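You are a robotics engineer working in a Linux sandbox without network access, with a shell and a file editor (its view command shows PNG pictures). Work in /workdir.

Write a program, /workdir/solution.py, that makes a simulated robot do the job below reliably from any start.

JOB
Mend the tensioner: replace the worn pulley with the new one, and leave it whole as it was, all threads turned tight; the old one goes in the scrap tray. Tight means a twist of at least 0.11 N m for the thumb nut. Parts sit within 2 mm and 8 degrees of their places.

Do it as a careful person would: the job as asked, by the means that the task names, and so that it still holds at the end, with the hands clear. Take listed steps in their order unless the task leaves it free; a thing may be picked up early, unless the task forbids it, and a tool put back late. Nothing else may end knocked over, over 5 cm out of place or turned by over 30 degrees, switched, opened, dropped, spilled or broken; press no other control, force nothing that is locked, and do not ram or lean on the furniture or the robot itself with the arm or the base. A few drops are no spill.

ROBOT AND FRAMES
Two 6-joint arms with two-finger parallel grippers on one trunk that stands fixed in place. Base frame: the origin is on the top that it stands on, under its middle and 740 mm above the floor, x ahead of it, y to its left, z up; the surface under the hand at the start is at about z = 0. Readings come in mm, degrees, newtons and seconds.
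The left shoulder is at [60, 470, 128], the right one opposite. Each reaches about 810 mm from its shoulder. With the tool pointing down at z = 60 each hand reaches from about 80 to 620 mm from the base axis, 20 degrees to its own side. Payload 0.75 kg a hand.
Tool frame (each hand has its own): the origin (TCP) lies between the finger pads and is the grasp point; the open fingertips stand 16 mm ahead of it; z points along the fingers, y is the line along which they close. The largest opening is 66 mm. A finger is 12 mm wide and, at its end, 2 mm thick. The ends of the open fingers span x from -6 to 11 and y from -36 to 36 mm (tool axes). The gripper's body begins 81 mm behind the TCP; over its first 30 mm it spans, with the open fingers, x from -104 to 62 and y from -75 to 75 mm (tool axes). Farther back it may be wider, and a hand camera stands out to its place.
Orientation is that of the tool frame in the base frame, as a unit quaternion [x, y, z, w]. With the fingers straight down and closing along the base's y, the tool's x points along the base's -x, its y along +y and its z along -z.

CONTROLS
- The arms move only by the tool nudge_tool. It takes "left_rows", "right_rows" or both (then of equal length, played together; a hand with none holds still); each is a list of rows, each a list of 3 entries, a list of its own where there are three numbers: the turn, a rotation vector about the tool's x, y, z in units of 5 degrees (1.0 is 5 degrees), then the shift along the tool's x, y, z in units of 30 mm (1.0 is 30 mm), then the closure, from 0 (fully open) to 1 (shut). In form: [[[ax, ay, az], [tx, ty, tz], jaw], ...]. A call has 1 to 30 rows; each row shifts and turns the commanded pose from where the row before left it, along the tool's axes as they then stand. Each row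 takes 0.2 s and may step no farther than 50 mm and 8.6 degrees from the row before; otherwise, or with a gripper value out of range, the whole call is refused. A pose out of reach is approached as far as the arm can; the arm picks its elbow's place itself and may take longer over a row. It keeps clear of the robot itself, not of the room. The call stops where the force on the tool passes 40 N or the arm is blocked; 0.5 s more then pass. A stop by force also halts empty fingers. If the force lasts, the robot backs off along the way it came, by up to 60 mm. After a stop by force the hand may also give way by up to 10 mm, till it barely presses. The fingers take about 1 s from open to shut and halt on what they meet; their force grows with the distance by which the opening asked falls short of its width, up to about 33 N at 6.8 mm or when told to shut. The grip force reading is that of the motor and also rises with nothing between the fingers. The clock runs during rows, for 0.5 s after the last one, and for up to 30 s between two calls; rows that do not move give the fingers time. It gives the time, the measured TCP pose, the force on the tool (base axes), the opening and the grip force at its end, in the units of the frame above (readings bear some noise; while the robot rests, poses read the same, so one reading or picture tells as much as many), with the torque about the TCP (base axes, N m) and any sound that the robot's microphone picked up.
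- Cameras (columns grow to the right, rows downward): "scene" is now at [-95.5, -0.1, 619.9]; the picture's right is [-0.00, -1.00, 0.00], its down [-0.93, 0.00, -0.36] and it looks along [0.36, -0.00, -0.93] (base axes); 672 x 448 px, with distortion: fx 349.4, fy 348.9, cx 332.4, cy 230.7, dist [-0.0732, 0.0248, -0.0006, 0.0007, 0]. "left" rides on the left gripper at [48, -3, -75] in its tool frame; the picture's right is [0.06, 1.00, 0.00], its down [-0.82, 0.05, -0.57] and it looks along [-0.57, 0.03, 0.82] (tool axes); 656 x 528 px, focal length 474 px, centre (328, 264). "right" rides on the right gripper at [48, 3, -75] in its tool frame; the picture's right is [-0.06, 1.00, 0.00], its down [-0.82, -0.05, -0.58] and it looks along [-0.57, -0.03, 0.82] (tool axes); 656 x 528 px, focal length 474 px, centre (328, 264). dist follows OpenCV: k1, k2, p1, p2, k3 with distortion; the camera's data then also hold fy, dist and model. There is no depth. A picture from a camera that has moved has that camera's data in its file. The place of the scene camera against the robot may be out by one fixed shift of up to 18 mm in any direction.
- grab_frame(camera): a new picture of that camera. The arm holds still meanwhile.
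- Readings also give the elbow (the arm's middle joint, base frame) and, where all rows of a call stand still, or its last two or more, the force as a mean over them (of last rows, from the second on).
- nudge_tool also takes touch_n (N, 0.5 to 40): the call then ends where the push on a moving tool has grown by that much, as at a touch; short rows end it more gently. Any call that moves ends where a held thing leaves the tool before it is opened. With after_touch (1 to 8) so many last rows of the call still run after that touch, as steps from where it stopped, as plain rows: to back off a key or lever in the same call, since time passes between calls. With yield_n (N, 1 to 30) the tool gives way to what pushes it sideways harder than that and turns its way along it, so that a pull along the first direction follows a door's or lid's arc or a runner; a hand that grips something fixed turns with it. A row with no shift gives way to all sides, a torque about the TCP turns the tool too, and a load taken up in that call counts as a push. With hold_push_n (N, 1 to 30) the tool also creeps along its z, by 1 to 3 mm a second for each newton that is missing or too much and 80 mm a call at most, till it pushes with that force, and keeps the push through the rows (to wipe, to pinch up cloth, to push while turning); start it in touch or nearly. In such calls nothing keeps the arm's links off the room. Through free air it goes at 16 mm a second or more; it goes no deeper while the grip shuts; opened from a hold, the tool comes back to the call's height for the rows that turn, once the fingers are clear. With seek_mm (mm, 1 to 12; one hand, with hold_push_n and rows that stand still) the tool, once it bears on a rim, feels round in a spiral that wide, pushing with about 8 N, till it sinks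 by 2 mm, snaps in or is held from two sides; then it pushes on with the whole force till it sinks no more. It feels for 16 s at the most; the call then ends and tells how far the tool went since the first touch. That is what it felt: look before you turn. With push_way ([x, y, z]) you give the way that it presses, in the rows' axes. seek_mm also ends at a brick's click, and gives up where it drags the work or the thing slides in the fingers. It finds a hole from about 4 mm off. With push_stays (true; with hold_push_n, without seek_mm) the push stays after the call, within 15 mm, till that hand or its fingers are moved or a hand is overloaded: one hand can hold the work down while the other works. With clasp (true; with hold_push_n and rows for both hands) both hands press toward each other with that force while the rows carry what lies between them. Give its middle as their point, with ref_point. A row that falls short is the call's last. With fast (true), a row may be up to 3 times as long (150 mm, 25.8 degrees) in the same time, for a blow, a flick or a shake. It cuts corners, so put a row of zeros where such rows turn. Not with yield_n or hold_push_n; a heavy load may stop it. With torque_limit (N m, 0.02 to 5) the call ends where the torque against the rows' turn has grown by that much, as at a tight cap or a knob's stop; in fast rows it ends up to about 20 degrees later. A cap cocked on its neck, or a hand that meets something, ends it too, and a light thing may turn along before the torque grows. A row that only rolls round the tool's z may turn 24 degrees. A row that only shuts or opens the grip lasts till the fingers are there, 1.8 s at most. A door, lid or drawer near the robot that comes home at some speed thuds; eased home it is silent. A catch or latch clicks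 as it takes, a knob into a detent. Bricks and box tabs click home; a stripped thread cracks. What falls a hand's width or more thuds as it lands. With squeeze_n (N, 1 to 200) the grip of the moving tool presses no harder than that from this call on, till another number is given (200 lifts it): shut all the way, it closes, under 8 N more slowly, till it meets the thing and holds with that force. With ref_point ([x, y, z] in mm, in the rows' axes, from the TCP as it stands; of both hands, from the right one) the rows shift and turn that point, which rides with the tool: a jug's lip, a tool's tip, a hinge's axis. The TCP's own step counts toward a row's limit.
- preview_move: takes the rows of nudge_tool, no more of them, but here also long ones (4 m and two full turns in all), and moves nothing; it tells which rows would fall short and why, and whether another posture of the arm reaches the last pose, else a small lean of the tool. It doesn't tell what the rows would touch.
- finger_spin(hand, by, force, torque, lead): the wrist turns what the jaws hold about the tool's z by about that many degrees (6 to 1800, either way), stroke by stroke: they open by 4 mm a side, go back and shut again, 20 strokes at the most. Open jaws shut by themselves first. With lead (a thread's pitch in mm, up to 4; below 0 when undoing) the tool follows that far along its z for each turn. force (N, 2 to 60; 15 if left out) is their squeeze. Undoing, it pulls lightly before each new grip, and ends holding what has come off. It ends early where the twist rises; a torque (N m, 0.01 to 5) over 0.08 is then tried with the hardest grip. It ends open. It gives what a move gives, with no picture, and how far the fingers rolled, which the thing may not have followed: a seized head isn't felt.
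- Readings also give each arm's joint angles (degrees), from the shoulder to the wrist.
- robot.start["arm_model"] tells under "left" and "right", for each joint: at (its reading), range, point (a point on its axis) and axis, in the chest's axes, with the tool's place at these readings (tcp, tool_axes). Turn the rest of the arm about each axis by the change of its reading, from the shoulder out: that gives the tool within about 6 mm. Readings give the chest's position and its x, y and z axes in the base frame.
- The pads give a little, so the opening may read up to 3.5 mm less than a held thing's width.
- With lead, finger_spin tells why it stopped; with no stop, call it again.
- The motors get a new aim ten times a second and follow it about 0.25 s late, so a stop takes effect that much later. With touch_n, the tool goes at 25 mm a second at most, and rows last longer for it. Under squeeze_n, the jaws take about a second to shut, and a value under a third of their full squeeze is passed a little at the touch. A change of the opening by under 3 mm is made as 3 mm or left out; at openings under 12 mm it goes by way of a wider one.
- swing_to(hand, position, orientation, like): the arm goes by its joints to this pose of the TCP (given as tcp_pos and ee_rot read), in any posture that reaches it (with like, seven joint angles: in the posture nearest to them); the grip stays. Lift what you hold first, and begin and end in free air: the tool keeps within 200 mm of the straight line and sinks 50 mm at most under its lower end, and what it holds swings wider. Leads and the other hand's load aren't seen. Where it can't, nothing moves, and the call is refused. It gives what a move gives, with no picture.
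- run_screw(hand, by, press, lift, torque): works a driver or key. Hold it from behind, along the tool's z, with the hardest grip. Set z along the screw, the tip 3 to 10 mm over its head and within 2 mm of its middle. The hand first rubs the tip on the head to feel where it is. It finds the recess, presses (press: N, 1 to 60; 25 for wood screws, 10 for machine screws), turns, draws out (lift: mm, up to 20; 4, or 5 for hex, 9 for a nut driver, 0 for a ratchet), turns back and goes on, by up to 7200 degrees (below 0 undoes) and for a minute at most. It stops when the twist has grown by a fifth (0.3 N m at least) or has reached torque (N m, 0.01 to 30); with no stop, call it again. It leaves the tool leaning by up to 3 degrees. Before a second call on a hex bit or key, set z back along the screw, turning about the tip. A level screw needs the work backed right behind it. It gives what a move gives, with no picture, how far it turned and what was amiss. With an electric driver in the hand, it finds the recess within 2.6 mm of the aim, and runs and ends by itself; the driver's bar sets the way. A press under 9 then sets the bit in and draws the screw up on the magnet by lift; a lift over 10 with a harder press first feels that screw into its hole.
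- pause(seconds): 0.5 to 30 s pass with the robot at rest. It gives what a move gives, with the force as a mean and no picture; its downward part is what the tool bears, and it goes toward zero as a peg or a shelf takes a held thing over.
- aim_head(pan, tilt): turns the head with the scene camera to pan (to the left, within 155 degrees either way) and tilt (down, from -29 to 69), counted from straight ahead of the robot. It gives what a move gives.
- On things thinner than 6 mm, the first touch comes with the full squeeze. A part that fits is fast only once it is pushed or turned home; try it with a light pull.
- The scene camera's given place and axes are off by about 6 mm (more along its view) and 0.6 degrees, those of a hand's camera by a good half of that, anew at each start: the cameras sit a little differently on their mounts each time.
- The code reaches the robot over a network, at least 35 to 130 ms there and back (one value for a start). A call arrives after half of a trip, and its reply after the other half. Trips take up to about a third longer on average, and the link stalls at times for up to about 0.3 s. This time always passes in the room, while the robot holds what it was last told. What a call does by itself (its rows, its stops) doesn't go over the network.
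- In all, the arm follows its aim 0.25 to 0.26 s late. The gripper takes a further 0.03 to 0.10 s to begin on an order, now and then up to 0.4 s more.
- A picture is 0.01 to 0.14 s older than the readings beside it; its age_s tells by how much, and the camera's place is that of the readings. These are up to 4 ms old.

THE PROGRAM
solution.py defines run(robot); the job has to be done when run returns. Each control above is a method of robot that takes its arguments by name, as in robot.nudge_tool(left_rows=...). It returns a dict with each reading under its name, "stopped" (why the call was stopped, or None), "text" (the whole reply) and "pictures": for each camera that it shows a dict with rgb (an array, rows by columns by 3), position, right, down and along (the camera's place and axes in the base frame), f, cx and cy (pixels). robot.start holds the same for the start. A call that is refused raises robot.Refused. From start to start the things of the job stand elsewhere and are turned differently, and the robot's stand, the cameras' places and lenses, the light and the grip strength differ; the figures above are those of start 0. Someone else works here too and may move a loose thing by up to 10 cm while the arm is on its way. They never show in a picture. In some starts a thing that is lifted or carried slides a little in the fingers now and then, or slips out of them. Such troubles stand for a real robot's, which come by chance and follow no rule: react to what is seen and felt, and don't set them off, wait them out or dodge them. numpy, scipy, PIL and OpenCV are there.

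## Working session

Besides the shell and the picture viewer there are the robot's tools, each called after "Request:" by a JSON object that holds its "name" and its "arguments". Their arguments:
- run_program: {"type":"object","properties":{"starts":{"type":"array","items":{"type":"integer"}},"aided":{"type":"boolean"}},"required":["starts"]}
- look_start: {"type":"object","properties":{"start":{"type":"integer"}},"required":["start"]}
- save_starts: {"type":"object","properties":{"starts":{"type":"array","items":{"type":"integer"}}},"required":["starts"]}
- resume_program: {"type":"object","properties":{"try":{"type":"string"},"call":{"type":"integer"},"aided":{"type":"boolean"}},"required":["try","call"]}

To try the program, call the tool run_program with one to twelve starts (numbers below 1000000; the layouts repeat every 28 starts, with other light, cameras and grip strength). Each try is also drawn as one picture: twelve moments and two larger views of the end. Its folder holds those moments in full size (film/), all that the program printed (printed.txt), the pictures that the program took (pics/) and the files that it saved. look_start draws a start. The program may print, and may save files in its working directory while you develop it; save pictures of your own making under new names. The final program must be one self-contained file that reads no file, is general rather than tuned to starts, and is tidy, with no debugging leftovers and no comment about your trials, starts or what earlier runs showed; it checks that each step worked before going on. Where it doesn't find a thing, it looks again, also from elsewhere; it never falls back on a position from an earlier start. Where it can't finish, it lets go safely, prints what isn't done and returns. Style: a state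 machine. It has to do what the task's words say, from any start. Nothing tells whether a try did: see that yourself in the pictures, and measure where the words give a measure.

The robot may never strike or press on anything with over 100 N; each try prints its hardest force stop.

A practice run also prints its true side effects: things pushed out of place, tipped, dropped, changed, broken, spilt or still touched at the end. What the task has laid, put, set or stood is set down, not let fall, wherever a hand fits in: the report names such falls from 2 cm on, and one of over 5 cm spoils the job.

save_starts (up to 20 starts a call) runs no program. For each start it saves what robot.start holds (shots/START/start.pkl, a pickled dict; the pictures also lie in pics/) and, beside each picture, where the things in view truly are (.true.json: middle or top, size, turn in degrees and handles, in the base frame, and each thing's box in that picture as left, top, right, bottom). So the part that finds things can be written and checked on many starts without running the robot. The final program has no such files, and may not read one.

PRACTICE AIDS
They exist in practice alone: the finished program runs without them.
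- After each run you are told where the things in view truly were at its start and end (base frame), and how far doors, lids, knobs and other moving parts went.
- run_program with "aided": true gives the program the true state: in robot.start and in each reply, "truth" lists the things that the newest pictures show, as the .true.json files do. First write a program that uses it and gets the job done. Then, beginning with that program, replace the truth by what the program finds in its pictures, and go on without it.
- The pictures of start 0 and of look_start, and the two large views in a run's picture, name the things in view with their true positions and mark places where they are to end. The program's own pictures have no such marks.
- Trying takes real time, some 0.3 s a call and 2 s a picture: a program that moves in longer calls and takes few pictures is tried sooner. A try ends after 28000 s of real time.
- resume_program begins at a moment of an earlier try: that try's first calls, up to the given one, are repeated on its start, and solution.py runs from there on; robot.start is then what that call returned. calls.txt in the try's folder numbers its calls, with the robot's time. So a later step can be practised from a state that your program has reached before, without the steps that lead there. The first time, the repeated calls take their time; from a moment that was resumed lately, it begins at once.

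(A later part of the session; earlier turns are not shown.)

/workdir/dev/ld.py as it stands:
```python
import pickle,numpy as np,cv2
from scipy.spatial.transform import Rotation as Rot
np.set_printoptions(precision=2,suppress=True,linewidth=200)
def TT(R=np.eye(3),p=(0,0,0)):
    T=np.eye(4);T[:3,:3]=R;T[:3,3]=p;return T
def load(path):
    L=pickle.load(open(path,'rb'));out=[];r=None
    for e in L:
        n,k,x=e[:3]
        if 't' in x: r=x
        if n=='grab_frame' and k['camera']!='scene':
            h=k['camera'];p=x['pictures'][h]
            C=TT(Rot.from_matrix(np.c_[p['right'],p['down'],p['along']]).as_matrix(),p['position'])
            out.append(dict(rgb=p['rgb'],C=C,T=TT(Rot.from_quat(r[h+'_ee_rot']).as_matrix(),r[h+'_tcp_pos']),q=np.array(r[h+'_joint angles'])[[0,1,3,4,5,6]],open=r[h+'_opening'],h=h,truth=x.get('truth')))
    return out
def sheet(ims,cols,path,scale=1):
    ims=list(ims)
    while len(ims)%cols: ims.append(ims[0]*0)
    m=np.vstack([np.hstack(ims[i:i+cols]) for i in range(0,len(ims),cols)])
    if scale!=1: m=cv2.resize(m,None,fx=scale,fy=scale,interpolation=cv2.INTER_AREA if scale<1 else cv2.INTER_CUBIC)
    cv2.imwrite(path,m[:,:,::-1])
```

```bash
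cd /workdir/dev; cat src/f_work.py
```

```text
# -------------------------------------------------------- the work in view

CARRY = 88.0        # height of the fingertips on the way across the table


class Missing(Trouble):
    """A thing is not where it was."""

    def __init__(self, body):
        super().__init__(f"the {body.name} is not where it was")
        self.body = body


class Part(Body):
    """A part of the tensioner.  While mounted it stands at its seat, turned by yaw and raised by rise."""

    def __init__(self, name, shape, x, z, mounted=True):
        super().__init__(name, shape)
        self.seat, self.mounted = shift(x, 0, z), mounted
        self.yaw = self.rise = 0.0
        self.threaded = self.tight = shape is NUT
        self.scrapped = False


class Workbench:
    """What is known of the things on the table, and how the cameras keep it true."""

    def __init__(self, robot):
        self.left, self.right = self.arms = Arm(robot, "left"), Arm(robot, "right")
        self.base = Body("tensioner", TENSIONER)
        self.board, self.tray = Body("spare part board", BOARD), Body("scrap tray", TRAY)
        self.worn = Part("worn pulley", WORN_PULLEY, -STUD_X, 41)
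        self.spare = Part("new pulley", PULLEY, -STUD_X, 41, mounted=False)
        self.cover = Part("bearing cover", COVER, -STUD_X, 49)
        self.plate = Part("side plate", PLATE, 0, 53)
        self.nuts = [Part("first thumb nut", NUT, -STUD_X, 57), Part("second thumb nut", NUT, STUD_X, 57)]
        self.parts = [Part("good pulley", PULLEY, STUD_X, 41), self.worn, self.spare, self.plate, *self.nuts,
                      self.cover, Part("other bearing cover", COVER, STUD_X, 49)]
        self.scene = self.room = self.overhang = None

    def seat(self, part, rise=None):
        return self.base.frame @ part.seat @ upright((0, 0, part.rise if rise is None else rise), part.yaw)

    def assembly(self):
        """The tensioner and what is mounted on it."""
        mounted = [part for part in self.parts if part.mounted]
        for part in mounted:
            part.frame = self.seat(part)
        return [self.base, *mounted]

    def others(self, body):
        self.assembly()
        return [other for other in (self.base, self.board, self.tray, *self.parts) if other is not body]

    # ---- scene camera

    def overview(self, pan=0, tilt_down=68):
        for arm in self.arms:
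            self.rest(arm)
        self.left.call("aim_head", pan=pan, tilt=tilt_down)
        self.left.call("pause", seconds=0.5)
        return Overview(self.left.call("grab_frame", camera="scene")["pictures"]["scene"])

    def map_table(self):
        """Finds the tensioner, the board and the tray, the bare table and the tall things around it."""
        bodies = (self.base, self.board, self.tray)
        for head in ((0, 68), (25, 62), (-25, 62), (0, 55)):
            scene = self.overview(*head)
            frames = (scene.tensioner(), scene.board(), scene.tray())
            if all(frame is not None for frame in frames):
                break
        for body, frame in zip(bodies, frames):
            if frame is not None:
                body.frame = frame
            elif body.frame is None:
                raise Trouble(f"the scene camera does not find the {body.name}")
        self.scene = scene
        self.room = scene.depth_in(1 - scene.taken())
        self.overhang = scene.depth_in(scene.taken(bodies, 25, 17))

    # ---- hand cameras

    def find_fingers(self, arm):
        """Corrects the hand camera's place by the fingers' outline."""
        view = arm.view(masked=False)
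        view.frame = np.eye(4)
        fingers = Body("fingers", finger_shape(arm.opening), np.eye(4))
        view.frame = inverse(view.search([fingers], 12, lifts=np.arange(-12, 13, 1.5), step=1))
        view.fit([fingers], {view: [3, 3, 3, 0.3, 0.3, 0.3]})
        if view.support(fingers)[0] > 0.6:
            arm.mount = view.camera
            return True
        return False

    def calibrate(self, arm):
        """Learns the arm's errors from several views of the tensioner."""
        for turned in (-40, 80, None):
            if self.find_fingers(arm):
                break
            if turned is None:
                raise Trouble(f"the {arm.side} camera does not show the fingers clearly")
            arm.move(arm.frame @ upright((0, 0, 0), turned))
        ahead = arm.bearing_to(self.base.place)
        for turned, height, doubt in ((0, 140, 40), (50, 115, 12), (-50, 115, 12), (0, 100, 12)):
            middle = self.base.place - max(0, arm.distance_to(self.base.place) - 535) * heading(ahead)
            target = downward(middle + [0, 0, height] - 15 * heading(ahead + turned), ahead + turned)
            if not turned or arm.reaches(target):
                arm.move(target, pace=35)
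                self.sight(arm, doubt, steady=True)
        arm.calibrated = True

    def view_from(self, arm):
        """A new picture.  It also shows how a held part lies between the fingers."""
        view, part = arm.view(), arm.held
        if not part:
            return view
        if arm.opening < 0.7 * part.shape.width:
            raise Trouble(f"the {part.name} slipped out of the fingers")
        view.frame, fits = np.eye(4), []
        spread = [2, 1, 1.5, 1.5, 4, 3 if part.shape.period else 0]
        for pitch in (None, 0, -15, 15, -30, 30):
            part.frame = nudged(arm.grip, np.eye(6)[4] * (pitch or 0))
            if pitch is not None:
                part.frame = view.search([part], 8, lifts=(-4, 0, 4), step=1) @ part.frame
            view.fit([part], {part: spread})
            fits.append((view.support(part)[0], part.frame))
            if fits[-1][0] > 0.72:
                break
        share, grip = max(fits, key=lambda fit: fit[0])
        if share > 0.45:
            arm.grip = grip
        arm.sure = share > 0.45
        view.frame = arm.frame
        arm.place(arm.frame)
        return view

    def sight(self, arm, doubt=3, steady=False):
        """Measures the hand against the tensioner, which is sought within doubt and then farther."""
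        view, bodies = self.view_from(arm), self.assembly()
        held = [arm.held] if arm.held else []
        for reach in (reach for reach in (3, 12, 40) if reach >= doubt):
            view.frame = arm.frame
            self.assembly()
            if reach > 12:
                view.frame = inverse(view.search(bodies[:3], reach, (-6, 0, 6), (-12, 0, 12), 4, held)) @ view.frame
            if reach > 3:
                view.frame = inverse(view.search(bodies, 9, (-3, 0, 3), (-5, 0, 5), 1.5, held)) @ view.frame
            loose = {part: [0.2, 0.2, 0.5 if part.shape is NUT else 0.15, 0.2, 0.2, 4 if part.shape.period else 0]
                     for part in bodies[1:]}
            loose[view] = np.repeat([reach / 2, reach / 5], 3)
            spread = view.fit(bodies, loose, held, (12, 8, 5, 3, 2.5) if reach > 3 else (7, 4, 2.5))[view]
            shares, counts = np.transpose([view.support(body, bodies + held) for body in bodies])
            if shares @ counts > max(0.6 * counts.sum(), 40) and (shares[0] > 0.65 or counts[0] < 30):
                break
        else:
            raise Missing(self.base)
        for part, share, count in list(zip(bodies, shares, counts))[1:]:
            if part.shape.period == 60 and share < 0.55 and count > 60:
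                part.frame = view.search([part], 0, range(-30, 30, 2), others=bodies + held) @ part.frame
            part.yaw = bearing((inverse(self.base.frame) @ part.frame)[:, 0])
        surprise = twist_between(arm.frame, view.frame)
        if not steady:
            arm.calibration.doubt_anchor(length(surprise[:2]) ** 2, 2 * surprise[5] ** 2)
        relative = inverse(self.base.frame) @ view.frame
        self.base.frame = arm.calibration.update(arm.joints, view.frame, spread, self.base.frame)
        view.frame = self.base.frame @ relative
        arm.place(view.frame)
        self.assembly()
        return view

    def gauge(self, view, part, span):
        """Measures how high a part stands on its stud, within span of what is known; False if it is not there."""
        others = self.assembly()
        lifts = [lift for lift in np.arange(-span, span + 0.1, 0.5) if part.rise + lift > -1]
        yaws = range(-30, 30, 4) if part.shape.period == 60 else (0,)
        part.frame = view.search([part], 0, yaws, lifts, 0.5, others) @ part.frame
        view.fit([part], {part: [0.15, 0.15, 1, 0.5, 0.5, 3 if part.shape.period else 0]}, others, (4, 2.5))
        if view.support(part, others)[0] < 0.5:
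            return False
        found = inverse(self.base.frame @ part.seat) @ part.frame
        part.rise, part.yaw = found[2, 3], bearing(found[:, 0])
        return length(found[:2, 3]) < 1.5

    def locate(self, view, body, reaches=(4, 20, 50), held=()):
        """Measures a thing that lies about where it was last seen."""
        start, period = body.frame, body.shape.period
        others = [other for other in self.others(body) if other is not self.board]
        for reach in reaches:
            body.frame = start
            yaws = (0,) if not period or reach < 5 else np.arange(-period / 2, period / 2, 5)
            body.frame = view.search([body], reach, yaws, (0,), min(1 + reach / 15, 3), others) @ start
            view.fit([body], {body: [3, 3, 2.5, 0.7, 0.7, 4 if period else 0]}, others, (10, 7, 4, 2.5))
            share, count = view.support(body, others)
            if share > 0.65 and count > 0.3 * len(body.shape.points):
                return
        body.frame = start
        raise Missing(body)

    # ---- room for the hands

    def rest(self, arm):
        if not arm.resting:
            lifted = shift(z=max(0, 130 - arm.frame[2, 3])) @ arm.frame
            arm.move(lifted, downward((290, 430 * np.sign(arm.shoulder[1]), 205), 0), pace=40)
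            arm.resting = True

    def travel(self, arm, target):
        """Goes up, across and down."""
        arm.move(*(self.above(frame) for frame in (arm.frame, target)), target, pace=32)

    @staticmethod
    def above(frame):
        return shift(z=max(0, CARRY - frame[2, 3])) @ frame

    def crowding(self, hand, part):
        """How badly the hand, open around the part, would get in the way of other things."""
        gap = min(part.shape.width + 14, Arm.WIDEST) / 2
        fingers = apply(hand, [(x - back * (x < 0) * 0.36, side * (gap + wide * (1.5 + 0.46 * back)), -back)
                               for x in (-1.5, 9) for side in (-1, 1) for wide in (0, 1) for back in range(1, 50, 5)])
        total = 0.0
        for body in self.others(part):
            local = apply(inverse(body.frame), fingers)
            for distance, _, top in body.shape.prisms:
                total += np.maximum(np.minimum(3 - distance(local), top - local[:, 2]), 0).max()
        outline = apply(hand, [(x, side * y, -97) for x, y in ((-112, 26), (-70, 26), (-25, 78), (25, 78), (65, 10))
                               for side in (-1, 1)])
        return total + 0.3 * np.maximum(self.overhang(outline) - 0.6 * (outline[:, 2] - 90), 0).max()

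    def best_hand(self, arm, part, hands, costs=None):
        """Index of the pose, among those offered, that has room and is the least awkward."""
        costs = [self.crowding(hand, part) + abs(arm.roll(hand)) / 60 + (costs[k] if costs else 0)
                 for k, hand in enumerate(hands)]
        for index in np.argsort(costs)[:30]:
            if arm.reaches(self.above(hands[index]), hands[index]):
                return index
        raise Trouble(f"the {arm.side} hand finds no room for the {part.name}")

    def free_places(self, arm, part):
        """Level poses for the held part on bare table, and what each costs."""
        places = self.scene.grid[::7, ::7].reshape(-1, 2)
        away = places - arm.shoulder[:2]
        reach = np.linalg.norm(away, axis=1)
        ends = np.array([places + side * max(part.shape.reach - 12, 0) * away / reach[:, None] for side in (-1, 0, 1)])
        room = self.room(ends)
        for other in self.others(part):
            local = apply(inverse(other.frame), np.dstack([ends, np.zeros(ends.shape[:2])]))
            room = np.minimum(room, other.shape.footprint(local))
        room = room.min(0) - part.shape.width / 2
        costs = disc(0, *self.seat(part)[:2, 3])(places) / 80 + np.maximum(38 - room, 0) / 6
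        usable = (room > 22) & (reach > 230) & (reach < 520) & (disc(150)(places) > 0) & (places[:, 0] < 270)
        turned = bearing(inverse(arm.grip)[:, 1]) - 90
        best = [k for k in np.argsort(costs) if usable[k]][:120]
        return [upright((*places[k], 0), bearing(away[k]) - turned) for k in best], list(costs[best])
```

```bash
cd /workdir/dev; cat src/e_arm.py
```

```text
# ------------------------------------------------------------------- arms

class Trouble(Exception):
    """A step did not work out."""


JOINTS = [0, 1, 3, 4, 5, 6]
TIP = shift(z=16)


class Chain:
    """An arm's kinematics as its motors tell them, out to the middle of the fingertips."""

    def __init__(self, start, side):
        model = start["arm_model"][side]
        chest = pose(np.transpose(start["chest axes"]), start["chest position"])
        axes = np.array(model["axis"])[JOINTS] @ chest[:3, :3].T
        self.axes = axes / np.linalg.norm(axes, axis=1, keepdims=True)
        self.points = apply(chest, model["point"])[JOINTS]
        self.zero = np.array(model["at"])[JOINTS]
        self.limits = np.array(model["range"])[JOINTS].T
        self.tip = chest @ pose(turn(turn_of(np.transpose(model["tool_axes"]))), model["tcp"]) @ TIP

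    def linearised(self, joints):
        """The tip's pose, and its twist for each degree of each joint."""
        frame, axes, points = np.eye(4), [], []
        for axis, point, angle in zip(self.axes, self.points, joints - self.zero):
            axes.append(frame[:3, :3] @ axis)
            points.append(apply(frame, point))
            rotation = turn(axis * angle)
            frame = frame @ pose(rotation, point - rotation @ point)
        frame = frame @ self.tip
        return frame, np.c_[np.radians(np.cross(axes, frame[:3, 3] - points)), axes].T

    def forward(self, joints):
        return self.linearised(joints)[0]

    def solve(self, target, joints):
        for _ in range(60):
            frame, slopes = self.linearised(joints)
            step = np.linalg.lstsq(slopes, twist_between(frame, target), rcond=None)[0]
            joints = joints + step * min(1, 20 / (abs(step).max() + 1e-9))
            if abs(step).max() < 0.01:
                return joints
        raise Trouble("a pose is out of reach")


class Calibration:
    """Kalman filter over what lies between an arm's readings and its fingertips' true pose.

    Its state: six joint offsets, the base's shift, the hand's twist, and the
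    slide and turn on the table of the thing that the hand camera measures against.
    """

    SPREAD = np.array([1.2, 0.7, 0.7, 3.5, 2, 2, 12, 12, 3, 0.7, 0.7, 1, 0.3, 0.3, 0.3, 2, 2, 0.7])

    def __init__(self, chain):
        self.chain = chain
        self.state = np.zeros(18)
        self.covariance = np.diag(self.SPREAD ** 2)

    def forward(self, joints, state=None):
        state = self.state if state is None else state
        return shift(*state[6:9]) @ self.chain.forward(joints + state[:6]) @ nudged(np.eye(4), state[9:15])

    def solve(self, target, joints):
        target = shift(*-self.state[6:9]) @ target @ inverse(nudged(np.eye(4), self.state[9:15]))
        return self.chain.solve(target, joints + self.state[:6]) - self.state[:6]

    def doubt_anchor(self, slide, yaw):
        self.covariance[15:, 15:] += np.diag([slide, slide, yaw]) ** 2

    def update(self, joints, measured, spread, anchor):
        """Takes in a hand pose measured against the anchor; returns the anchor's corrected pose."""
        def moved(state):
            return nudged(anchor, np.r_[state[15:17], 0, 0, 0, state[17]])

        def miss(state):
            return twist_between(self.forward(joints, state), moved(state) @ inverse(anchor) @ measured)

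        noise = np.diag(spread ** 2 + np.repeat([0.3, 0.12], 3) ** 2)
        state = self.state
        for _ in range(2):
            here = miss(state)
            slopes = np.transpose([(here - miss(state + step)) / 0.01 for step in 0.01 * np.eye(18)])
            gain = self.covariance @ slopes.T @ np.linalg.inv(slopes @ self.covariance @ slopes.T + noise)
            state = self.state + gain @ (here + slopes @ (state - self.state))
        self.covariance = self.covariance - gain @ slopes @ self.covariance + np.diag((0.01 * self.SPREAD) ** 2)
        self.state = np.r_[state[:15], 0, 0, 0]
        return moved(state)


class Slack:
    """How far each soft joint rests from its aim: a bias, and friction against its last motion."""

    def __init__(self):
        self.state = np.array([[0, -0.95, -0.28, 0, -0.1, 0], [0.14, 1.05, 0.33, 0.14, 0.25, 0.2]]).T
        self.spread = np.array([[0.05, 0.3, 0.15, 0.05, 0.1, 0.05], [0.06, 0.25, 0.15, 0.06, 0.1, 0.1]]).T
        self.covariance = self.spread[:, :, None] ** 2 * np.eye(2)

    def lead(self, ways):
        return self.state[:, 0] + self.state[:, 1] * ways

    def learn(self, leads, ways, travel):
        self.covariance += self.spread[:, :, None] ** 2 * np.diag([1, 0.2]) * min(0.02 + travel / 400, 0.6)
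        for joint in np.flatnonzero(ways):
            row, covariance = np.array([1, ways[joint]]), self.covariance[joint]
            gain = covariance @ row / (row @ covariance @ row + 0.09 ** 2)
            self.state[joint] += gain * (leads[joint] - row @ self.state[joint])
            covariance -= np.outer(gain, row @ covariance)


class Arm:
    """One arm.  Its frame is the fingertips' true pose, as well as that is known."""

    WIDEST = 66.0
    SCATTER = np.array([0.05, 0.08, 0.06, 0.08, 0.1, 0.15])

    def __init__(self, robot, side):
        self.robot, self.side = robot, side
        self.chain = Chain(robot.start, side)
        self.calibration, self.slack = Calibration(self.chain), Slack()
        self.held = self.grip = self.aim = None
        self.jaw = 0.0
        self.resting = self.calibrated = self.sure = False
        self.read(robot.start)
        camera = robot.start["pictures"][side]
        axes = turn(turn_of(np.c_[camera["right"], camera["down"], camera["along"]]))
        self.mount = inverse(self.frame) @ pose(axes, camera["position"])

    def read(self, reply):
        reading = {key[len(self.side) + 1:]: value for key, value in reply.items() if key.startswith(self.side)}
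        tip = pose(Rotation.from_quat(reading["ee_rot"]).as_matrix(), reading["tcp_pos"]) @ TIP
        self.joints = self.chain.solve(tip, np.array(reading["joint angles"])[JOINTS])
        self.opening, self.force = reading["opening"], np.array(reading["force"])
        self.torque = -float(tip[:3, 2] @ reading["moment"])
        self.place(self.calibration.forward(self.joints))

    def place(self, frame):
        self.frame = frame
        if self.held:
            self.held.frame = frame @ self.grip

    def call(self, control, **arguments):
        try:
            reply = getattr(self.robot, control)(**arguments)
        except self.robot.Refused as refusal:
            raise Trouble(f"{control} was refused: {refusal}") from refusal
        if self.side + "_tcp_pos" in reply:
            self.read(reply)
        return reply

    def view(self, masked=True):
        picture = self.call("grab_frame", camera=self.side)["pictures"][self.side]
        return View(picture, self.frame, self.mount, self.opening if masked else None)

    @property
    def shoulder(self):
        return self.chain.points[1] + self.calibration.state[6:9]

    def bearing_to(self, place):
        return bearing(place[:2] - self.shoulder[:2])

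    def distance_to(self, place):
        return length(place[:2] - self.shoulder[:2])

    def relax(self):
        """Puts the aim where the arm is, for when the robot itself has moved the aim."""
        self.aim = self.joints + self.slack.lead(0)
        target = self.chain.forward(self.aim) @ inverse(TIP)
        self.call("swing_to", hand=self.side, position=target[:3, 3].tolist(),
                  orientation=Rotation.from_matrix(target[:3, :3]).as_quat().tolist(),
                  like=np.insert(self.aim, 2, 0).tolist())

    def rows(self, aims, split=True):
        rows, last = [], self.chain.forward(self.aim)
        for aim in aims:
            twist = twist_between(last, self.chain.forward(aim))
            count = 1 + split * int(max(length(twist[:3]) / 48, length(twist[3:]) / 8.4))
            for _ in range(count):
                step = inverse(last) @ nudged(last, twist / count)
                rows.append([(turn_of(step[:3, :3]) / 5).tolist(), (step[:3, 3] / 30).tolist(), self.jaw])
                last = last @ step
        return rows

    def send(self, aims, **options):
        rows, self.aim = self.rows(aims), aims[-1]
        for first in range(0, len(rows), 30):
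            stopped = self.call("nudge_tool", **{self.side + "_rows": rows[first:first + 30]}, **options)["stopped"]
            if stopped:
                self.relax()
                raise Trouble(f"the {self.side} arm stopped: {stopped}")

    def reaches(self, *targets):
        """Whether the arm can take these poses, clear of the robot and of its joints' ends."""
        try:
            aims = [self.posture(target) for target in targets]
        except Trouble:
            return False
        if np.any(aims < self.chain.limits[0] + [5, 5, 14, 5, 5, 20]) or np.any(aims > self.chain.limits[1] - 20):
            return False
        reply = self.call("preview_move", **{self.side + "_rows": self.rows(aims, split=False)})
        return "fall short" not in reply["text"]

    def posture(self, target):
        waist, roll = np.sign(self.chain.axes[[0, 5], 2]) * [self.bearing_to(target[:3, 3]), self.roll(target)]
        return self.calibration.solve(target, np.array([waist, 10, 90, 0, 80, roll]))

    def roll(self, frame):
        return wrap(bearing(frame[:, 1]) - 90 - self.bearing_to(frame[:3, 3]))

    def move(self, *targets, pace=22.0, free=True):
        """Goes through the poses in straight lines, at up to pace mm a row.

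        Each joint's aim leads by its friction.  A free move also tells how great that is.
        """
        last, path = self.frame, [self.joints]
        remainder = self.calibration.solve(last, self.joints) - self.joints
        for target in targets:
            twist = twist_between(last, target)
            if length(twist) < 0.5 and target is not targets[-1]:
                continue
            roll = self.roll(target) - self.roll(last) + self.bearing_to(target[:, 3]) - self.bearing_to(last[:, 3])
            tilt = turn_of(last[:3, :3].T @ turn([0, 0, -roll]) @ target[:3, :3])
            count = 2 + int(1.5 * max(length(twist[:3]) / pace, np.hypot(roll, length(tilt)) / 8))
            for part in np.arange(1, count + 1) / count:
                part = part * part * (3 - 2 * part)
                rotation = turn([0, 0, part * roll]) @ last[:3, :3] @ turn(part * tilt)
                path.append(self.calibration.solve(pose(rotation, last[:3, 3] + part * twist[:3]), path[-1]) - remainder)
            last = target
        ways, turning, aims = np.zeros(6), self.joints, []
        for joints in path[1:]:
            going = (abs(joints - turning) > 0.06) | ((joints - turning) * ways > 0)
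            ways, turning = np.where(going, np.sign(joints - turning), ways), np.where(going, joints, turning)
            aims.append(joints + self.slack.lead(ways))
        start, self.resting = self.frame, False
        self.send(aims + aims[-1:])
        if free:
            if abs(self.joints - path[-1]).max() > 3:
                self.relax()
                raise Trouble(f"the {self.side} arm fell short")
            lately = (path[-1] - path[max(0, len(path) - 6)]) * ways > 0.25
            self.slack.learn(self.aim - self.joints, ways * lately, length(twist_between(start, self.frame)[:3]))

    def trim(self, twist, tolerance):
        """Makes a small twist with as few joints as pay, since each joint that moves adds scatter."""
        slopes = self.chain.linearised(self.joints + self.calibration.state[:6])[1] / tolerance[:, None]
        best = (np.inf, None)
        for choice in range(1, 64):
            used = (choice >> np.arange(6) & 1).astype(bool)
            step = np.zeros(6)
            step[used] = np.linalg.lstsq(slopes[:, used], twist / tolerance, rcond=None)[0]
            cost = ((slopes @ step - twist / tolerance) ** 2).sum() + ((slopes * self.SCATTER * used) ** 2).sum()
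            if cost < best[0]:
                best = (cost, step)
        before, ways = self.joints, np.sign(best[1])
        lead = self.slack.lead(ways)
        lead = np.where((self.aim - before - lead) * ways > 0, self.aim - before, lead)
        self.send([before + best[1] + lead] * 2)
        self.slack.learn(self.aim - self.joints, ways * ((self.joints - before) * ways > 0.08), 0)

    def align(self, target, tolerance, tries=8):
        """Trims until the hand is within the tolerance (three shifts, three turns) of the target."""
        tolerance = np.array(tolerance, float)
        for attempt in range(tries):
            twist = twist_between(self.frame, target)
            if length(twist / tolerance) < 1 + 0.1 * attempt:
                return
            self.trim(twist, tolerance)
        if length(twist_between(self.frame, target) / tolerance) > 3:
            raise Trouble(f"the {self.side} hand does not get into place")

    def touch_down(self, depth):
        """Lowers the hand by its soft shoulder alone; tells whether it came to rest within depth."""
        start, height, ways = self.joints, self.frame[2, 3], np.eye(6)[1]
        for step in np.arange(0.55, 9, 0.35):
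            self.send([start + step * ways + self.slack.lead(ways)] * 2)
            if start[1] + step - self.joints[1] > 0.5:
                return True
            if self.frame[2, 3] < height - depth:
                break
        return False

    def set_jaws(self, width, force=200):
        """Opens or shuts the jaws, with no joint pushing either way."""
        neutral = self.joints + self.slack.lead(0)
        if abs(neutral - self.aim).max() > 0.35:
            self.send([neutral])
        self.widen(width)
        self.call("nudge_tool", **{self.side + "_rows": [[[0, 0, 0], [0, 0, 0], self.jaw]] * 2}, squeeze_n=force)

    def widen(self, width):
        """Sets the opening that the jaws take on during the next move."""
        self.jaw = 1 - min(width / self.WIDEST, 1)

    def spin(self, angle, step=22.0, **options):
        """Rolls the wrist alone, clockwise as seen from the hand; returns why it stopped, if it did."""
        count = int(np.ceil(abs(angle) / step))
        rows = [[[0, 0, part / 5], [0, 0, 0], self.jaw] for part in [angle / count] * count + [0]]
        self.aim = self.aim + np.eye(6)[5] * angle * np.sign(self.chain.axes[5] @ self.chain.tip[:3, 2])
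        stopped = self.call("nudge_tool", **{self.side + "_rows": rows}, **options)["stopped"]
        if stopped:
            self.relax()
        return stopped
```

```bash
cd /workdir/dev; cat src/c_view.py src/d_scene.py
```

```text
# ------------------------------------------------------------ hand camera

def sample(image, spots):
    flat = spots.reshape(len(spots), -1, 2).astype(np.float32)
    values = cv2.remap(image, flat, None, cv2.INTER_LINEAR, borderMode=cv2.BORDER_REPLICATE)
    return values.reshape(spots.shape[:-1] + image.shape[2:])


def finger_outline(opening, side):
    """Corners of a finger's outline, in the frame of the fingertips' middle."""
    corners = np.array([[14.9, 16.15, -32], [8.66, 1.43, 0], [8.66, -0.1, 0],
                        [-1.34, -0.1, 0], [-19.5, 5.02, -50]])
    corners[:, 1] = side * (corners[:, 1] + opening / 2)
    return corners


def finger_shape(opening):
    points, tangents = [], []
    for side in (-1, 1):
        corners = finger_outline(opening, side)
        for index, along in ((0, np.linspace(0.25, 0.97, 24)), (1, np.linspace(0.35, 0.65, 2)),
                             (2, np.linspace(0.12, 0.88, 10)), (3, np.linspace(0.04, 1, 24))):
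            step = corners[index + 1] - corners[index]
            points += [corners[index] + part * step for part in along]
            tangents += [-side * step / length(step)] * len(along)
    shape = Shape(opening, 0)
    shape.points, shape.tangents = np.array(points), -np.array(tangents)
    shape.weights, shape.sides = np.tile(DARK, (len(points), 1)), np.zeros(len(points))
    return shape


class View:
    """One picture of a hand camera, with the hand pose that it is held to be taken from."""

    def __init__(self, picture, hand_pose, mount, opening=None):
        self.rgb = picture["rgb"].astype(np.float32)
        self.focal = picture["f"]
        self.centre = np.array([picture["cx"], picture["cy"]]) - 0.5
        self.frame, self.mount = hand_pose, mount
        self.sharp = cv2.GaussianBlur(self.rgb, (0, 0), 0.7)
        self.free = np.zeros(self.rgb.shape[:2], np.float32)
        self.free[4:-4, 4:-4] = 1
        if opening is not None:
            self.mask_fingers(opening)

    def mask_fingers(self, opening):
        for side in (-1, 1):
            corners = finger_outline(opening, side)
            corners[0] += 0.3 * (corners[1] - corners[0])
            corners[4] += 0.3 * (corners[4] - corners[3])
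            corners = np.r_[corners, corners[[4, 0]] + [0, side * 150, 0]]
            outline = [self.project(apply(self.frame, corners)).round().astype(np.int32)]
            cv2.fillPoly(self.free, outline, 0)
            cv2.polylines(self.free, outline, True, 0, 7)

    @property
    def camera(self):
        return self.frame @ self.mount

    def project(self, points):
        local = apply(inverse(self.camera), points)
        return local[..., :2] / np.maximum(local[..., 2:], 1.0) * self.focal + self.centre

    def spots_and_normals(self, points, tangents):
        spots = self.project(points)
        along = self.project(points + 0.05 * tangents) - spots
        along /= np.linalg.norm(along, axis=-1, keepdims=True) + 1e-9
        return spots, np.stack([-along[..., 1], along[..., 0]], -1)

    def hidden(self, points, bodies, own=None):
        result = np.zeros(len(points), bool)
        for body in bodies:
            into = inverse(body.frame)
            local, eye = apply(into, points), apply(into, self.camera[:3, 3])
            margin = -0.4 if body is own else 0.7
            for distance, bottom, top in body.shape.prisms:
                levels = np.linspace(bottom, top, 2 + int((top - bottom) / 5))[:, None]
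                part = (levels - local[:, 2]) / (eye[2] - local[:, 2] + 1e-9)
                crossing = local + part[..., None] * (eye - local)
                result |= ((part > 0.004) & (part < 1) & (distance(crossing) < margin)).any(0)
        return result

    def facing(self, body, others):
        """Indices of the edge samples that no part hides."""
        shape = body.shape
        toward = apply(inverse(body.frame), self.camera[:3, 3]) - shape.points
        wall = toward[:, 0] * shape.tangents[:, 1] - toward[:, 1] * shape.tangents[:, 0]
        bodies = [body] + [other for other in others if other is not body]
        hidden = self.hidden(apply(body.frame, shape.points), bodies, body)
        return np.flatnonzero((shape.sides * wall >= 0) & ~hidden)

    def find_edges(self, body, others, span):
        """Looks for each edge sample along its normal, up to span pixels to each side."""
        shape, index = body.shape, self.facing(body, others)
        spots, normals = self.spots_and_normals(apply(body.frame, shape.points[index]),
                                                shape.tangents[index] @ body.frame[:3, :3].T)
        seen = sample(self.free, spots) > 0.99 if len(index) else np.zeros(0, bool)
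        index, spots, normals = index[seen], spots[seen], normals[seen]
        if not len(index):
            return index, spots, normals, np.zeros(0)
        steps = np.arange(-span - 1.5, span + 1.6, 0.5)
        line = spots[:, None] + steps[:, None] * normals[:, None]
        across = normals[:, None, ::-1] * [1, -1]
        profile = sum(sample(self.sharp, line + k * across) for k in (-1.2, 0, 1.2)) / 3
        drop = profile[:, :-4] - profile[:, 4:]
        weights = shape.weights[index]
        strength = np.where(weights.any(1)[:, None], np.einsum("nkc,nc->nk", drop, weights),
                            np.linalg.norm(drop, axis=2) / np.sqrt(3))
        before, here, after = strength[:, :-2], strength[:, 1:-1], strength[:, 2:]
        steps = steps[3:-3]
        peaks = np.where((here >= before) & (here > after) & (here > 3), here, 0)
        best = (np.arange(len(index)), (peaks * np.exp(-(steps / span) ** 2)).argmax(1))
        bend = np.minimum(before[best] - 2 * here[best] + after[best], -1e-6)
        offset = steps[best[1]] + 0.5 * np.clip((before[best] - after[best]) / (2 * bend), -1, 1)
        trust = peaks[best] ** 2 / (peaks[best] ** 2 + 8.0 ** 2)
        return index, spots + offset[:, None] * normals, normals, trust

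    def support(self, body, others=()):
        """Share of the body's visible edge samples that the picture bears out, and their count."""
        index, spots, normals, trust = self.find_edges(body, others, 3)
        if not len(index):
            return 0.0, 0
        miss = ((self.project(apply(body.frame, body.shape.points[index])) - spots) * normals).sum(1)
        return float(np.mean((abs(miss) < 1.3) & (trust > 0.2))), len(index)

    def fit(self, bodies, loose, others=(), spans=(7, 4, 2.5)):
        """Moves what is loose until the bodies' edges lie on those of the picture.

        loose maps bodies, or this view for the hand, to the spread of their present
        pose (three shifts, three turns).  Returns the spread that is left for each.
        """
        movers = list(loose)
        starts = [mover.frame for mover in movers]
        prior = 1 / np.maximum(np.concatenate([loose[mover] for mover in movers]), 1e-3) ** 2
        twists = np.zeros(len(prior))
        for span in spans:
            found = [self.find_edges(body, [*bodies, *others], span) for body in bodies]
            for scale in (span / 2, span / 3, span / 4):
                normal, pull = np.diag(prior), prior * twists
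                for body, (index, spots, normals, trust) in zip(bodies, found):
                    points = apply(body.frame, body.shape.points[index])
                    miss = ((self.project(points) - spots) * normals).sum(1)
                    slope = self.slope(points, normals)
                    rows = np.zeros((len(index), len(prior)))
                    for k, mover in enumerate(movers):
                        if mover is body or mover is self:
                            lever = np.radians(np.cross(points - mover.frame[:3, 3], slope))
                            rows[:, 6 * k:6 * k + 6] = np.c_[slope, lever] * (1 if mover is body else -1)
                    weight = trust / (1 + (miss / scale) ** 2) ** 2
                    normal = normal + rows.T @ (rows * weight[:, None])
                    pull = pull + rows.T @ (weight * miss)
                twists = twists - np.linalg.solve(normal, pull)
                for mover, start, twist in zip(movers, starts, twists.reshape(-1, 6)):
                    mover.frame = nudged(start, twist)
        return dict(zip(movers, np.sqrt(np.diag(np.linalg.inv(normal))).reshape(-1, 6)))

    def slope(self, points, normals):
        """Pixels along the normals for each mm that the points move."""
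        local = apply(inverse(self.camera), points)
        depthwise = -(normals * local[:, :2]).sum(1) / local[:, 2]
        return np.c_[normals, depthwise] * (self.focal / local[:, 2:]) @ self.camera[:3, :3].T

    def match(self, bodies, moves, blur, others=()):
        """How well the bodies' edges fit the picture after each of the rigid moves."""
        image = cv2.GaussianBlur(self.rgb, (0, 0), blur)
        moves, total, count = np.asarray(moves), 0.0, 0
        for body in bodies:
            shape, index = body.shape, self.facing(body, [*bodies, *others])
            index = index[::1 + len(index) // 130]
            if not len(index):
                continue
            frames = moves @ body.frame
            rotations = frames[:, :3, :3].transpose(0, 2, 1)
            spots, normals = self.spots_and_normals(shape.points[index] @ rotations + frames[:, None, :3, 3],
                                                    shape.tangents[index] @ rotations)
            inner, outer = spots - 1.3 * blur * normals, spots + 1.3 * blur * normals
            drop = sample(image, inner) - sample(image, outer)
            weights = shape.weights[index]
            strength = np.where(weights.any(1), (drop * weights).sum(-1), np.linalg.norm(drop, axis=-1) / 3)
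            seen = sample(self.free, inner) * sample(self.free, outer)
            total = total + (np.tanh(strength / 20) * seen).sum(1)
            count += len(index)
        return total / max(count, 1) + np.zeros(len(moves))

    def search(self, bodies, reach, yaws=(0,), lifts=(0,), step=2.5, others=()):
        """The rigid move of the bodies, within reach sideways, that fits the picture best."""
        middle = shift(*bodies[0].frame[:3, 3])
        offsets = np.arange(-round(reach / step), round(reach / step) + 1) * step
        slides = np.array([shift(x, y) for x in offsets for y in offsets if np.hypot(x, y) <= reach + step / 2])
        blur = max(1.0, 0.45 * step * self.focal / length(middle[:3, 3] - self.camera[:3, 3]))
        best = (-np.inf, None)
        for lift in lifts:
            for yaw in yaws:
                moves = slides @ (middle @ upright((0, 0, lift), yaw) @ inverse(middle))
                scores = self.match(bodies, moves, blur, others)
                if scores.max() > best[0]:
                    best = (scores.max(), moves[scores.argmax()])
        return best[1]


# ----------------------------------------------------------- scene camera

class Overview:
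    """The table from above, drawn from one picture of the scene camera."""

    CELL = 2.0
    CORNER = np.array([-80.0, -480.0])
    CELLS = (260, 480)

    def __init__(self, picture):
        self.picture = picture
        self.grid = self.CORNER + self.CELL * np.indices(self.CELLS).transpose(1, 2, 0)
        self.rgb = cv2.GaussianBlur(picture["rgb"].astype(np.float32), (0, 0), 0.7)
        self.table = np.zeros(3)
        middle = slab(120, 330, 120, 0)(self.grid) < 0
        self.table = np.nanmedian(self.tones(0)[:, middle], axis=1)

    def tones(self, height):
        """Red over green, green over blue and brightness at that height, as logs against the table's."""
        picture = self.picture
        axes = np.c_[picture["right"], picture["down"], picture["along"]]
        local = (np.dstack([self.grid, np.full(self.CELLS, height)]) - picture["position"]) @ axes
        ray = local[..., :2] / local[..., 2:]
        square = (ray ** 2).sum(-1, keepdims=True)
        k1, k2 = picture.get("dist", (0, 0))[:2]
        spots = (ray * (1 + k1 * square + k2 * square ** 2) * [picture["f"], picture.get("fy", picture["f"])]
                 + [picture["cx"], picture["cy"]] - 0.5)
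        logs = np.log(sample(self.rgb, spots) + 6)
        logs[((spots < 0) | (spots > self.rgb.shape[1::-1])).any(-1)] = np.nan
        red, green, blue = logs.transpose(2, 0, 1)
        return np.array([red - green, green - blue, (red + green) / 2]) - self.table[:, None, None]

    def coloured(self, colour, height):
        redness, yellowness, light = self.tones(height)
        return {"green": (redness < -0.19) & (yellowness > -0.33),
                "blue": (redness < -0.3) & (yellowness < -0.55),
                "yellow": (yellowness > 0.5) & (redness < 0.25),
                "red": (redness > 0.6) & (yellowness < 0.35),
                "table": (abs(redness) < 0.09) & (abs(redness + yellowness) < 0.15) & (light > -0.8)}[colour]

    def rectangle(self, colour, height, long, short):
        """Pose of the rectangle of that colour and size that has table around it, or None."""
        mask = cv2.morphologyEx(self.coloured(colour, height).astype(np.uint8), cv2.MORPH_OPEN, np.ones((3, 3)))
        evidence = mask.astype(np.float32) - self.coloured("table", height)
        offsets = np.dstack([*(np.indices((111, 111)) - 55) * self.CELL, np.zeros((111, 111))])
        outline, best = slab(long / 2, short / 2), (0.85, None)
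        for yaw in range(0, 180, 6):
            distance = outline(offsets @ turn([0, 0, yaw]))
            inside, border = distance < 0, (distance > 4) & (distance < 14)
            scores = cv2.filter2D(evidence, -1, inside / inside.sum() - border / border.sum())
            if scores.max() > best[0]:
                best = (scores.max(), upright((*self.grid.reshape(-1, 2)[scores.argmax()], 0), yaw))
        if best[1] is None:
            return None
        points = self.within(best[1], mask > 0, long / 2 + 14, short / 2 + 14)
        if len(points) * self.CELL ** 2 < 0.15 * long * short:
            return None
        middle, _, yaw = cv2.minAreaRect(points[:, :2].astype(np.float32))
        return best[1] @ upright((*middle, 0), np.clip(wrap(yaw, 90), -6, 6))

    def within(self, frame, mask, half_x, half_y):
        """The masked cells near the frame's origin, in its axes."""
        local = apply(inverse(frame), np.c_[self.grid[mask], np.zeros(mask.sum())])
        return local[slab(half_x, half_y)(local) < 0]

    def tensioner(self):
        """Its pose, with x toward the red pulley."""
        frame = self.rectangle("green", 16, 170, 84)
        if frame is None:
            return None
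        red = self.within(frame, self.coloured("red", 46), 80, 40)
        return frame @ upright((0, 0, 0), 180 * (red[:, 0].mean() < 0)) if len(red) > 40 else None

    def board(self):
        return self.rectangle("blue", 6, 110, 110)

    def tray(self):
        return self.rectangle("yellow", 16, 130, 100)

    def taken(self, ignored=(), margin=0, least=3):
        """The cells that are not bare table, save for those of the ignored bodies."""
        mask = ~self.coloured("table", 0)
        for body in ignored:
            local = apply(inverse(body.frame), np.dstack([self.grid, np.zeros(self.CELLS)]))
            mask &= body.shape.footprint(local) > margin
        return cv2.morphologyEx(mask.astype(np.uint8), cv2.MORPH_OPEN, np.ones((least, least)))

    def depth_in(self, mask):
        """A function that tells how far inside the mask points lie."""
        depth = cv2.distanceTransform(np.pad(mask[1:-1, 1:-1], 1), cv2.DIST_L2, 5) * self.CELL
        return lambda points: sample(depth, ((points[..., :2] - self.CORNER) / self.CELL)[..., ::-1])
```

```bash
cd /workdir/dev; cat dbg.py x3.py build.sh show.py vlib.py; ls ../runs | tail -8; ls ../runs/015_start0; head -5 ../runs/015_start0/calls.txt
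```

```text
# ---- debug hooks (dev builds only)
import pickle,time,traceback
np.set_printoptions(precision=2,suppress=True,linewidth=200)
DBG=dict(n=0,log=[],t=0,truth=None,pics=0)
def P(*a): print(f"[{DBG['t']:.0f}s c{DBG['n']} p{DBG['pics']}]",*a)
_call=Arm.call
def call(self,control,**k):
    q0=self.joints.copy()
    x=_call(self,control,**k);DBG['n']+=1;DBG['t']=x.get('t',DBG['t'])
    if x.get('truth'): DBG['truth']=x['truth']
    if control=='grab_frame': DBG['pics']+=1
    DBG['log'].append(dict(c=control,side=self.side,k={a:b for a,b in k.items() if 'rows' not in a},q0=q0,q=self.joints.copy(),aim=None if self.aim is None else self.aim.copy(),x={a:b for a,b in x.items() if a not in('pictures','text')},frame=self.frame.copy(),n=DBG['n']))
    extra={a:b for a,b in x.items() if not a.startswith(('left','right','chest','head','taken')) and a not in('t','text','pictures','truth','every row is in reach') and b is not None}
    if extra and control!='preview_move': P(control,self.side,{a:b for a,b in k.items() if 'rows' not in a},extra,'F',self.force,'open',self.opening)
    return x
Arm.call=call
VIEWS=[]
_view=Arm.view
def view(self,*a,**k):
    flush();v=_view(self,*a,**k);v.meta=dict(i=DBG['pics'],side=self.side,opening=self.opening,q=self.joints.copy(),prior=self.frame.copy(),truth=DBG['truth'],n=DBG['n']);v.seen={};DBG['view']=v;return v
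Arm.view=view
_support=View.support
def support(self,body,others=()):
    r=_support(self,body,others)
    if hasattr(self,'seen'):
        i,u,n,t=self.find_edges(body,others,3);p=self.project(apply(body.frame,body.shape.points[i]))
        self.seen[body.name]=dict(rel=inverse(self.frame)@body.frame,sup=r,pts=p,ok=(abs(((p-u)*n).sum(1))<1.3)&(t>.2))
    return r
View.support=support
def flush():
    v=DBG.pop('view',None)
    if v is not None: VIEWS.append(dict(v.meta,mount=v.mount,frame=v.frame,seen=v.seen))
def sup(v): return ' '.join(f"{k[:6]}:{s['sup'][0]:.2f}/{s['sup'][1]}" for k,s in v.seen.items() if s['sup'][1])
_trim=Arm.trim
def trim(self,tw,tol):
    P('  trim',tw);return _trim(self,tw,tol)
Arm.trim=trim
def hook(cls,name,after=None,before=None):
    f=getattr(cls,name)
    def g(self,*a,**k):
        b=before(self,*a,**k) if before else None
        try: r=f(self,*a,**k)
        except Trouble as e:
            if after and 'view' in DBG: P('  FAIL',name,e,sup(DBG['view']))
            raise
        if after: after(self,r,b,*a,**k)
        return r
    setattr(cls,name,g)
hook(Workbench,'sight',lambda s,v,b,arm,*a,**k:P('  sight',twist_between(b,inverse(s.base.frame)@arm.frame),sup(v),*(('held',twist_between(s.seat(arm.held,0),arm.held.frame),'grip',arm.grip[:3,3],round(tilt(arm.grip),1),'F',arm.force) if arm.held else ())),lambda s,arm,*a,**k:inverse(s.base.frame)@arm.frame)
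hook(Workbench,'gauge',lambda s,r,b,v,p,*a:P('  gauge',p.name,r,f'rise {p.rise:.2f} yaw {p.yaw:.1f}',np.array(v.seen[p.name]['sup'])))
hook(Workbench,'locate',lambda s,r,b,v,p,*a,**k:P('  locate',p.name,p.place,twist_between(b,p.frame),sup(v)),lambda s,v,p,*a,**k:p.frame)
hook(Arm,'set_jaws',lambda s,r,b,*a:P('  jaws',a,s.opening,s.force))
hook(Arm,'touch_down',lambda s,r,b,*a:P('  touch',r,f'{b:.1f}->{s.frame[2,3]:.1f}',s.force),lambda s,*a:s.frame[2,3])
hook(Arm,'spin',lambda s,r,b,*a,**k:s.jaw==1 and P('  spin',a,k,r,f'rolled {b-s.roll(s.frame):.1f} tq {s.torque:.2f} open {s.opening}',s.force),lambda s,*a,**k:s.roll(s.frame))
SNAP={}
def snapshot(j):
    bodies=[j.base,j.board,j.tray,*j.parts];ix=lambda b:None if b is None else bodies.index(b)
    return pickle.dumps(dict(b=[{k:v for k,v in vars(b).items() if k!='shape'} for b in bodies],a=[dict({k:v for k,v in vars(a).items() if k not in('robot','chain','calibration','slack','held')},held=ix(a.held),cal=(a.calibration.state,a.calibration.covariance),sl=(a.slack.state,a.slack.covariance),ch=vars(a.chain)) for a in j.arms],arm=j.arms.index(j.arm),part=ix(j.part),missing=ix(j.missing)))
def enter(name):
    def f(j):
        P('STATE',name,j.part and j.part.name,j.arm.side) if name!='choose' else None
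        SNAP[DBG['n']]=(name,snapshot(j))
    return f
for st in State:
    if st is not State.DONE: hook(Job,st.name.lower(),None,enter(st.name.lower()))
_run=run
def run(robot):
    try: _run(robot)
    except Exception: traceback.print_exc(file=__import__('sys').stdout)
    flush();pickle.dump(dict(log=DBG['log'],views=VIEWS,snap=SNAP),open('dbg.pkl','wb'))
def tighten(self):
    arm, nut = self.arm, self.part
    self.grip_nut(SQUEEZE)
    if nut is self.nuts[0]:
        for i in range(30):
            arm.spin(8,4)
            if arm.torque>.15: break
        for i in range(6): arm.spin(3,3)
        self.sight(arm)
    else:
        arm.spin(200,7,torque_limit=.15)
        for i in range(5): arm.spin(1,3)
        self.sight(arm)
        arm.call('finger_spin',hand=arm.side,by=40,lead=1,torque=.2);arm.jaw=1-arm.opening/66;arm.relax();self.sight(arm)
    nut.tight = True
    self.release_nut(0)
    return State.CHOOSE
Job.tighten=tighten
#!/bin/sh
# usage: build.sh [experiment.py]   (dev build)  |  build.sh final
cd /workdir/dev
if [ "$1" = final ]; then cat src/*.py > ../solution.py; else cat src/*.py $1 dbg.py > ../solution.py; fi
python3 -m py_compile ../solution.py
#!/usr/bin/env python3
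# show.py RUN i,j,k [cols] [scale] [crop x0,x1,y0,y1] [raw]
import sys,glob,pickle,cv2,numpy as np
sys.path.insert(0,'/workdir/dev')
from ld import sheet
def rundir(r): return sorted(glob.glob(f'/workdir/runs/{r}'+('' if '_' in r else '_*')))[0]
def pics(d): return [p for p in sorted(glob.glob(d+'/pics/*.png')+glob.glob(d+'/pics/*.jpg')) if not p.split('/')[-1].startswith('000')]
if __name__=='__main__':
    a=sys.argv;d=rundir(a[1]);V={v['i']:v for v in pickle.load(open(d+'/dbg.pkl','rb'))['views']};F=pics(d)
    idx=[]
    for t in a[2].split(','): idx+=list(range(int(t.split('-')[0]),int(t.split('-')[-1])+1))
    cols=int(a[3]) if len(a)>3 else 3;s=float(a[4]) if len(a)>4 else .7
    c=[int(x) for x in a[5].split(',')] if len(a)>5 else [0,656,0,528];ims=[]
    for i in idx:
        im=cv2.imread(F[i-1])[c[2]:c[3],c[0]:c[1],::-1];im=(255*(im/255)**.75).astype(np.uint8)
        im=cv2.copyMakeBorder(im,0,c[3]-c[2]-im.shape[0],0,c[1]-c[0]-im.shape[1],0)
        im=cv2.resize(im,None,fx=s,fy=s,interpolation=cv2.INTER_CUBIC if s>1 else cv2.INTER_AREA)
        if len(a)<=6:
          for k,b in V.get(i,{}).get('seen',{}).items():
            for x,o in zip(b['pts'],b['ok']): cv2.circle(im,tuple((((x-[c[0],c[2]]+.5)*s-.5)*16).round().astype(int).tolist()),14,(0,255,0) if o else (255,0,255),-1,cv2.LINE_AA,4)
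        ims.append(cv2.putText(im,str(i),(4,im.shape[0]-6),0,.6,(255,255,0),2))
    sheet(ims,min(cols,len(ims)),'/tmp/a.png')
import glob,os
for f in sorted(glob.glob(os.path.dirname(os.path.abspath(__file__))+'/src/*.py')): exec(compile(open(f).read(),f,'exec'))
from ld import load,sheet
def pic(v): return dict(rgb=v['rgb'],f=473.8,cx=328.,cy=264.)
NOM={'left':pose(turn(np.degrees([-0.49,-0.4611,1.4597])),[48.3,-3.9,-90.5]),'right':pose(turn(np.degrees([-0.4687,-0.4977,1.5747])),[47.4,2.8,-90.1])}
def draw(view,bodies,others=(),s=1,crop=None,txt=''):
    im=(255*(view.rgb/255)**.75).astype(np.uint8);im=cv2.resize(im,None,fx=s,fy=s,interpolation=cv2.INTER_CUBIC)
    for b in bodies:
        i,u,n,t=view.find_edges(b,[*bodies,*others],3);p=view.project(apply(b.frame,b.shape.points[i]))
        ok=(abs(((p-u)*n).sum(1))<1.3)&(t>.2)
        for x,o in zip(p,ok): cv2.circle(im,tuple(((x+.5)*s*16-8).round().astype(int).tolist()),20,(0,255,0) if o else (255,0,255),-1,cv2.LINE_AA,4)
    if crop: im=im[crop[2]*s:crop[3]*s,crop[0]*s:crop[1]*s].copy()
    return cv2.putText(im,txt,(5,im.shape[0]-8),0,.7,(255,255,0),2)
def calib(S):
    K=NOM[S[0]['h']];out=[]
    for v in S:
        w=View(pic(v),np.eye(4),K);b=Body('f',finger_shape(v['open']),np.eye(4))
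        w.frame=inverse(w.search([b],10,lifts=np.arange(-9,10,1.5),step=1));w.fit([b],{w:[3,3,3,.3,.3,.3]});out.append(np.r_[twist_between(np.eye(4),w.frame),w.support(b)])
    out=np.array(out);return nudged(np.eye(4),np.median(out,0)[:6])@K,out
import pickle
def views(r):
    import show
    d=show.rundir(r);F=show.pics(d);out={}
    for v in pickle.load(open(d+'/dbg.pkl','rb'))['views']: v['file']=F[v['i']-1];out[v['i']]=v
    return out
def mk(v,frame=None):
    return View(dict(rgb=cv2.imread(v['file'])[:,:,::-1],f=473.8,cx=328.,cy=264.),v['frame'] if frame is None else frame,v['mount'],v['opening'])
011_start0
012_start0
013_start0
013_start3
014_start3
015_start0
015_start25
015_start7
calls.txt
dbg.pkl
film
film.png
pics
printed.txt
solution.py
1 0.8 s swing_to
2 1.6 s swing_to
3 3.1 s nudge_tool
4 5.1 s nudge_tool
5 6.2 s aim_head
```

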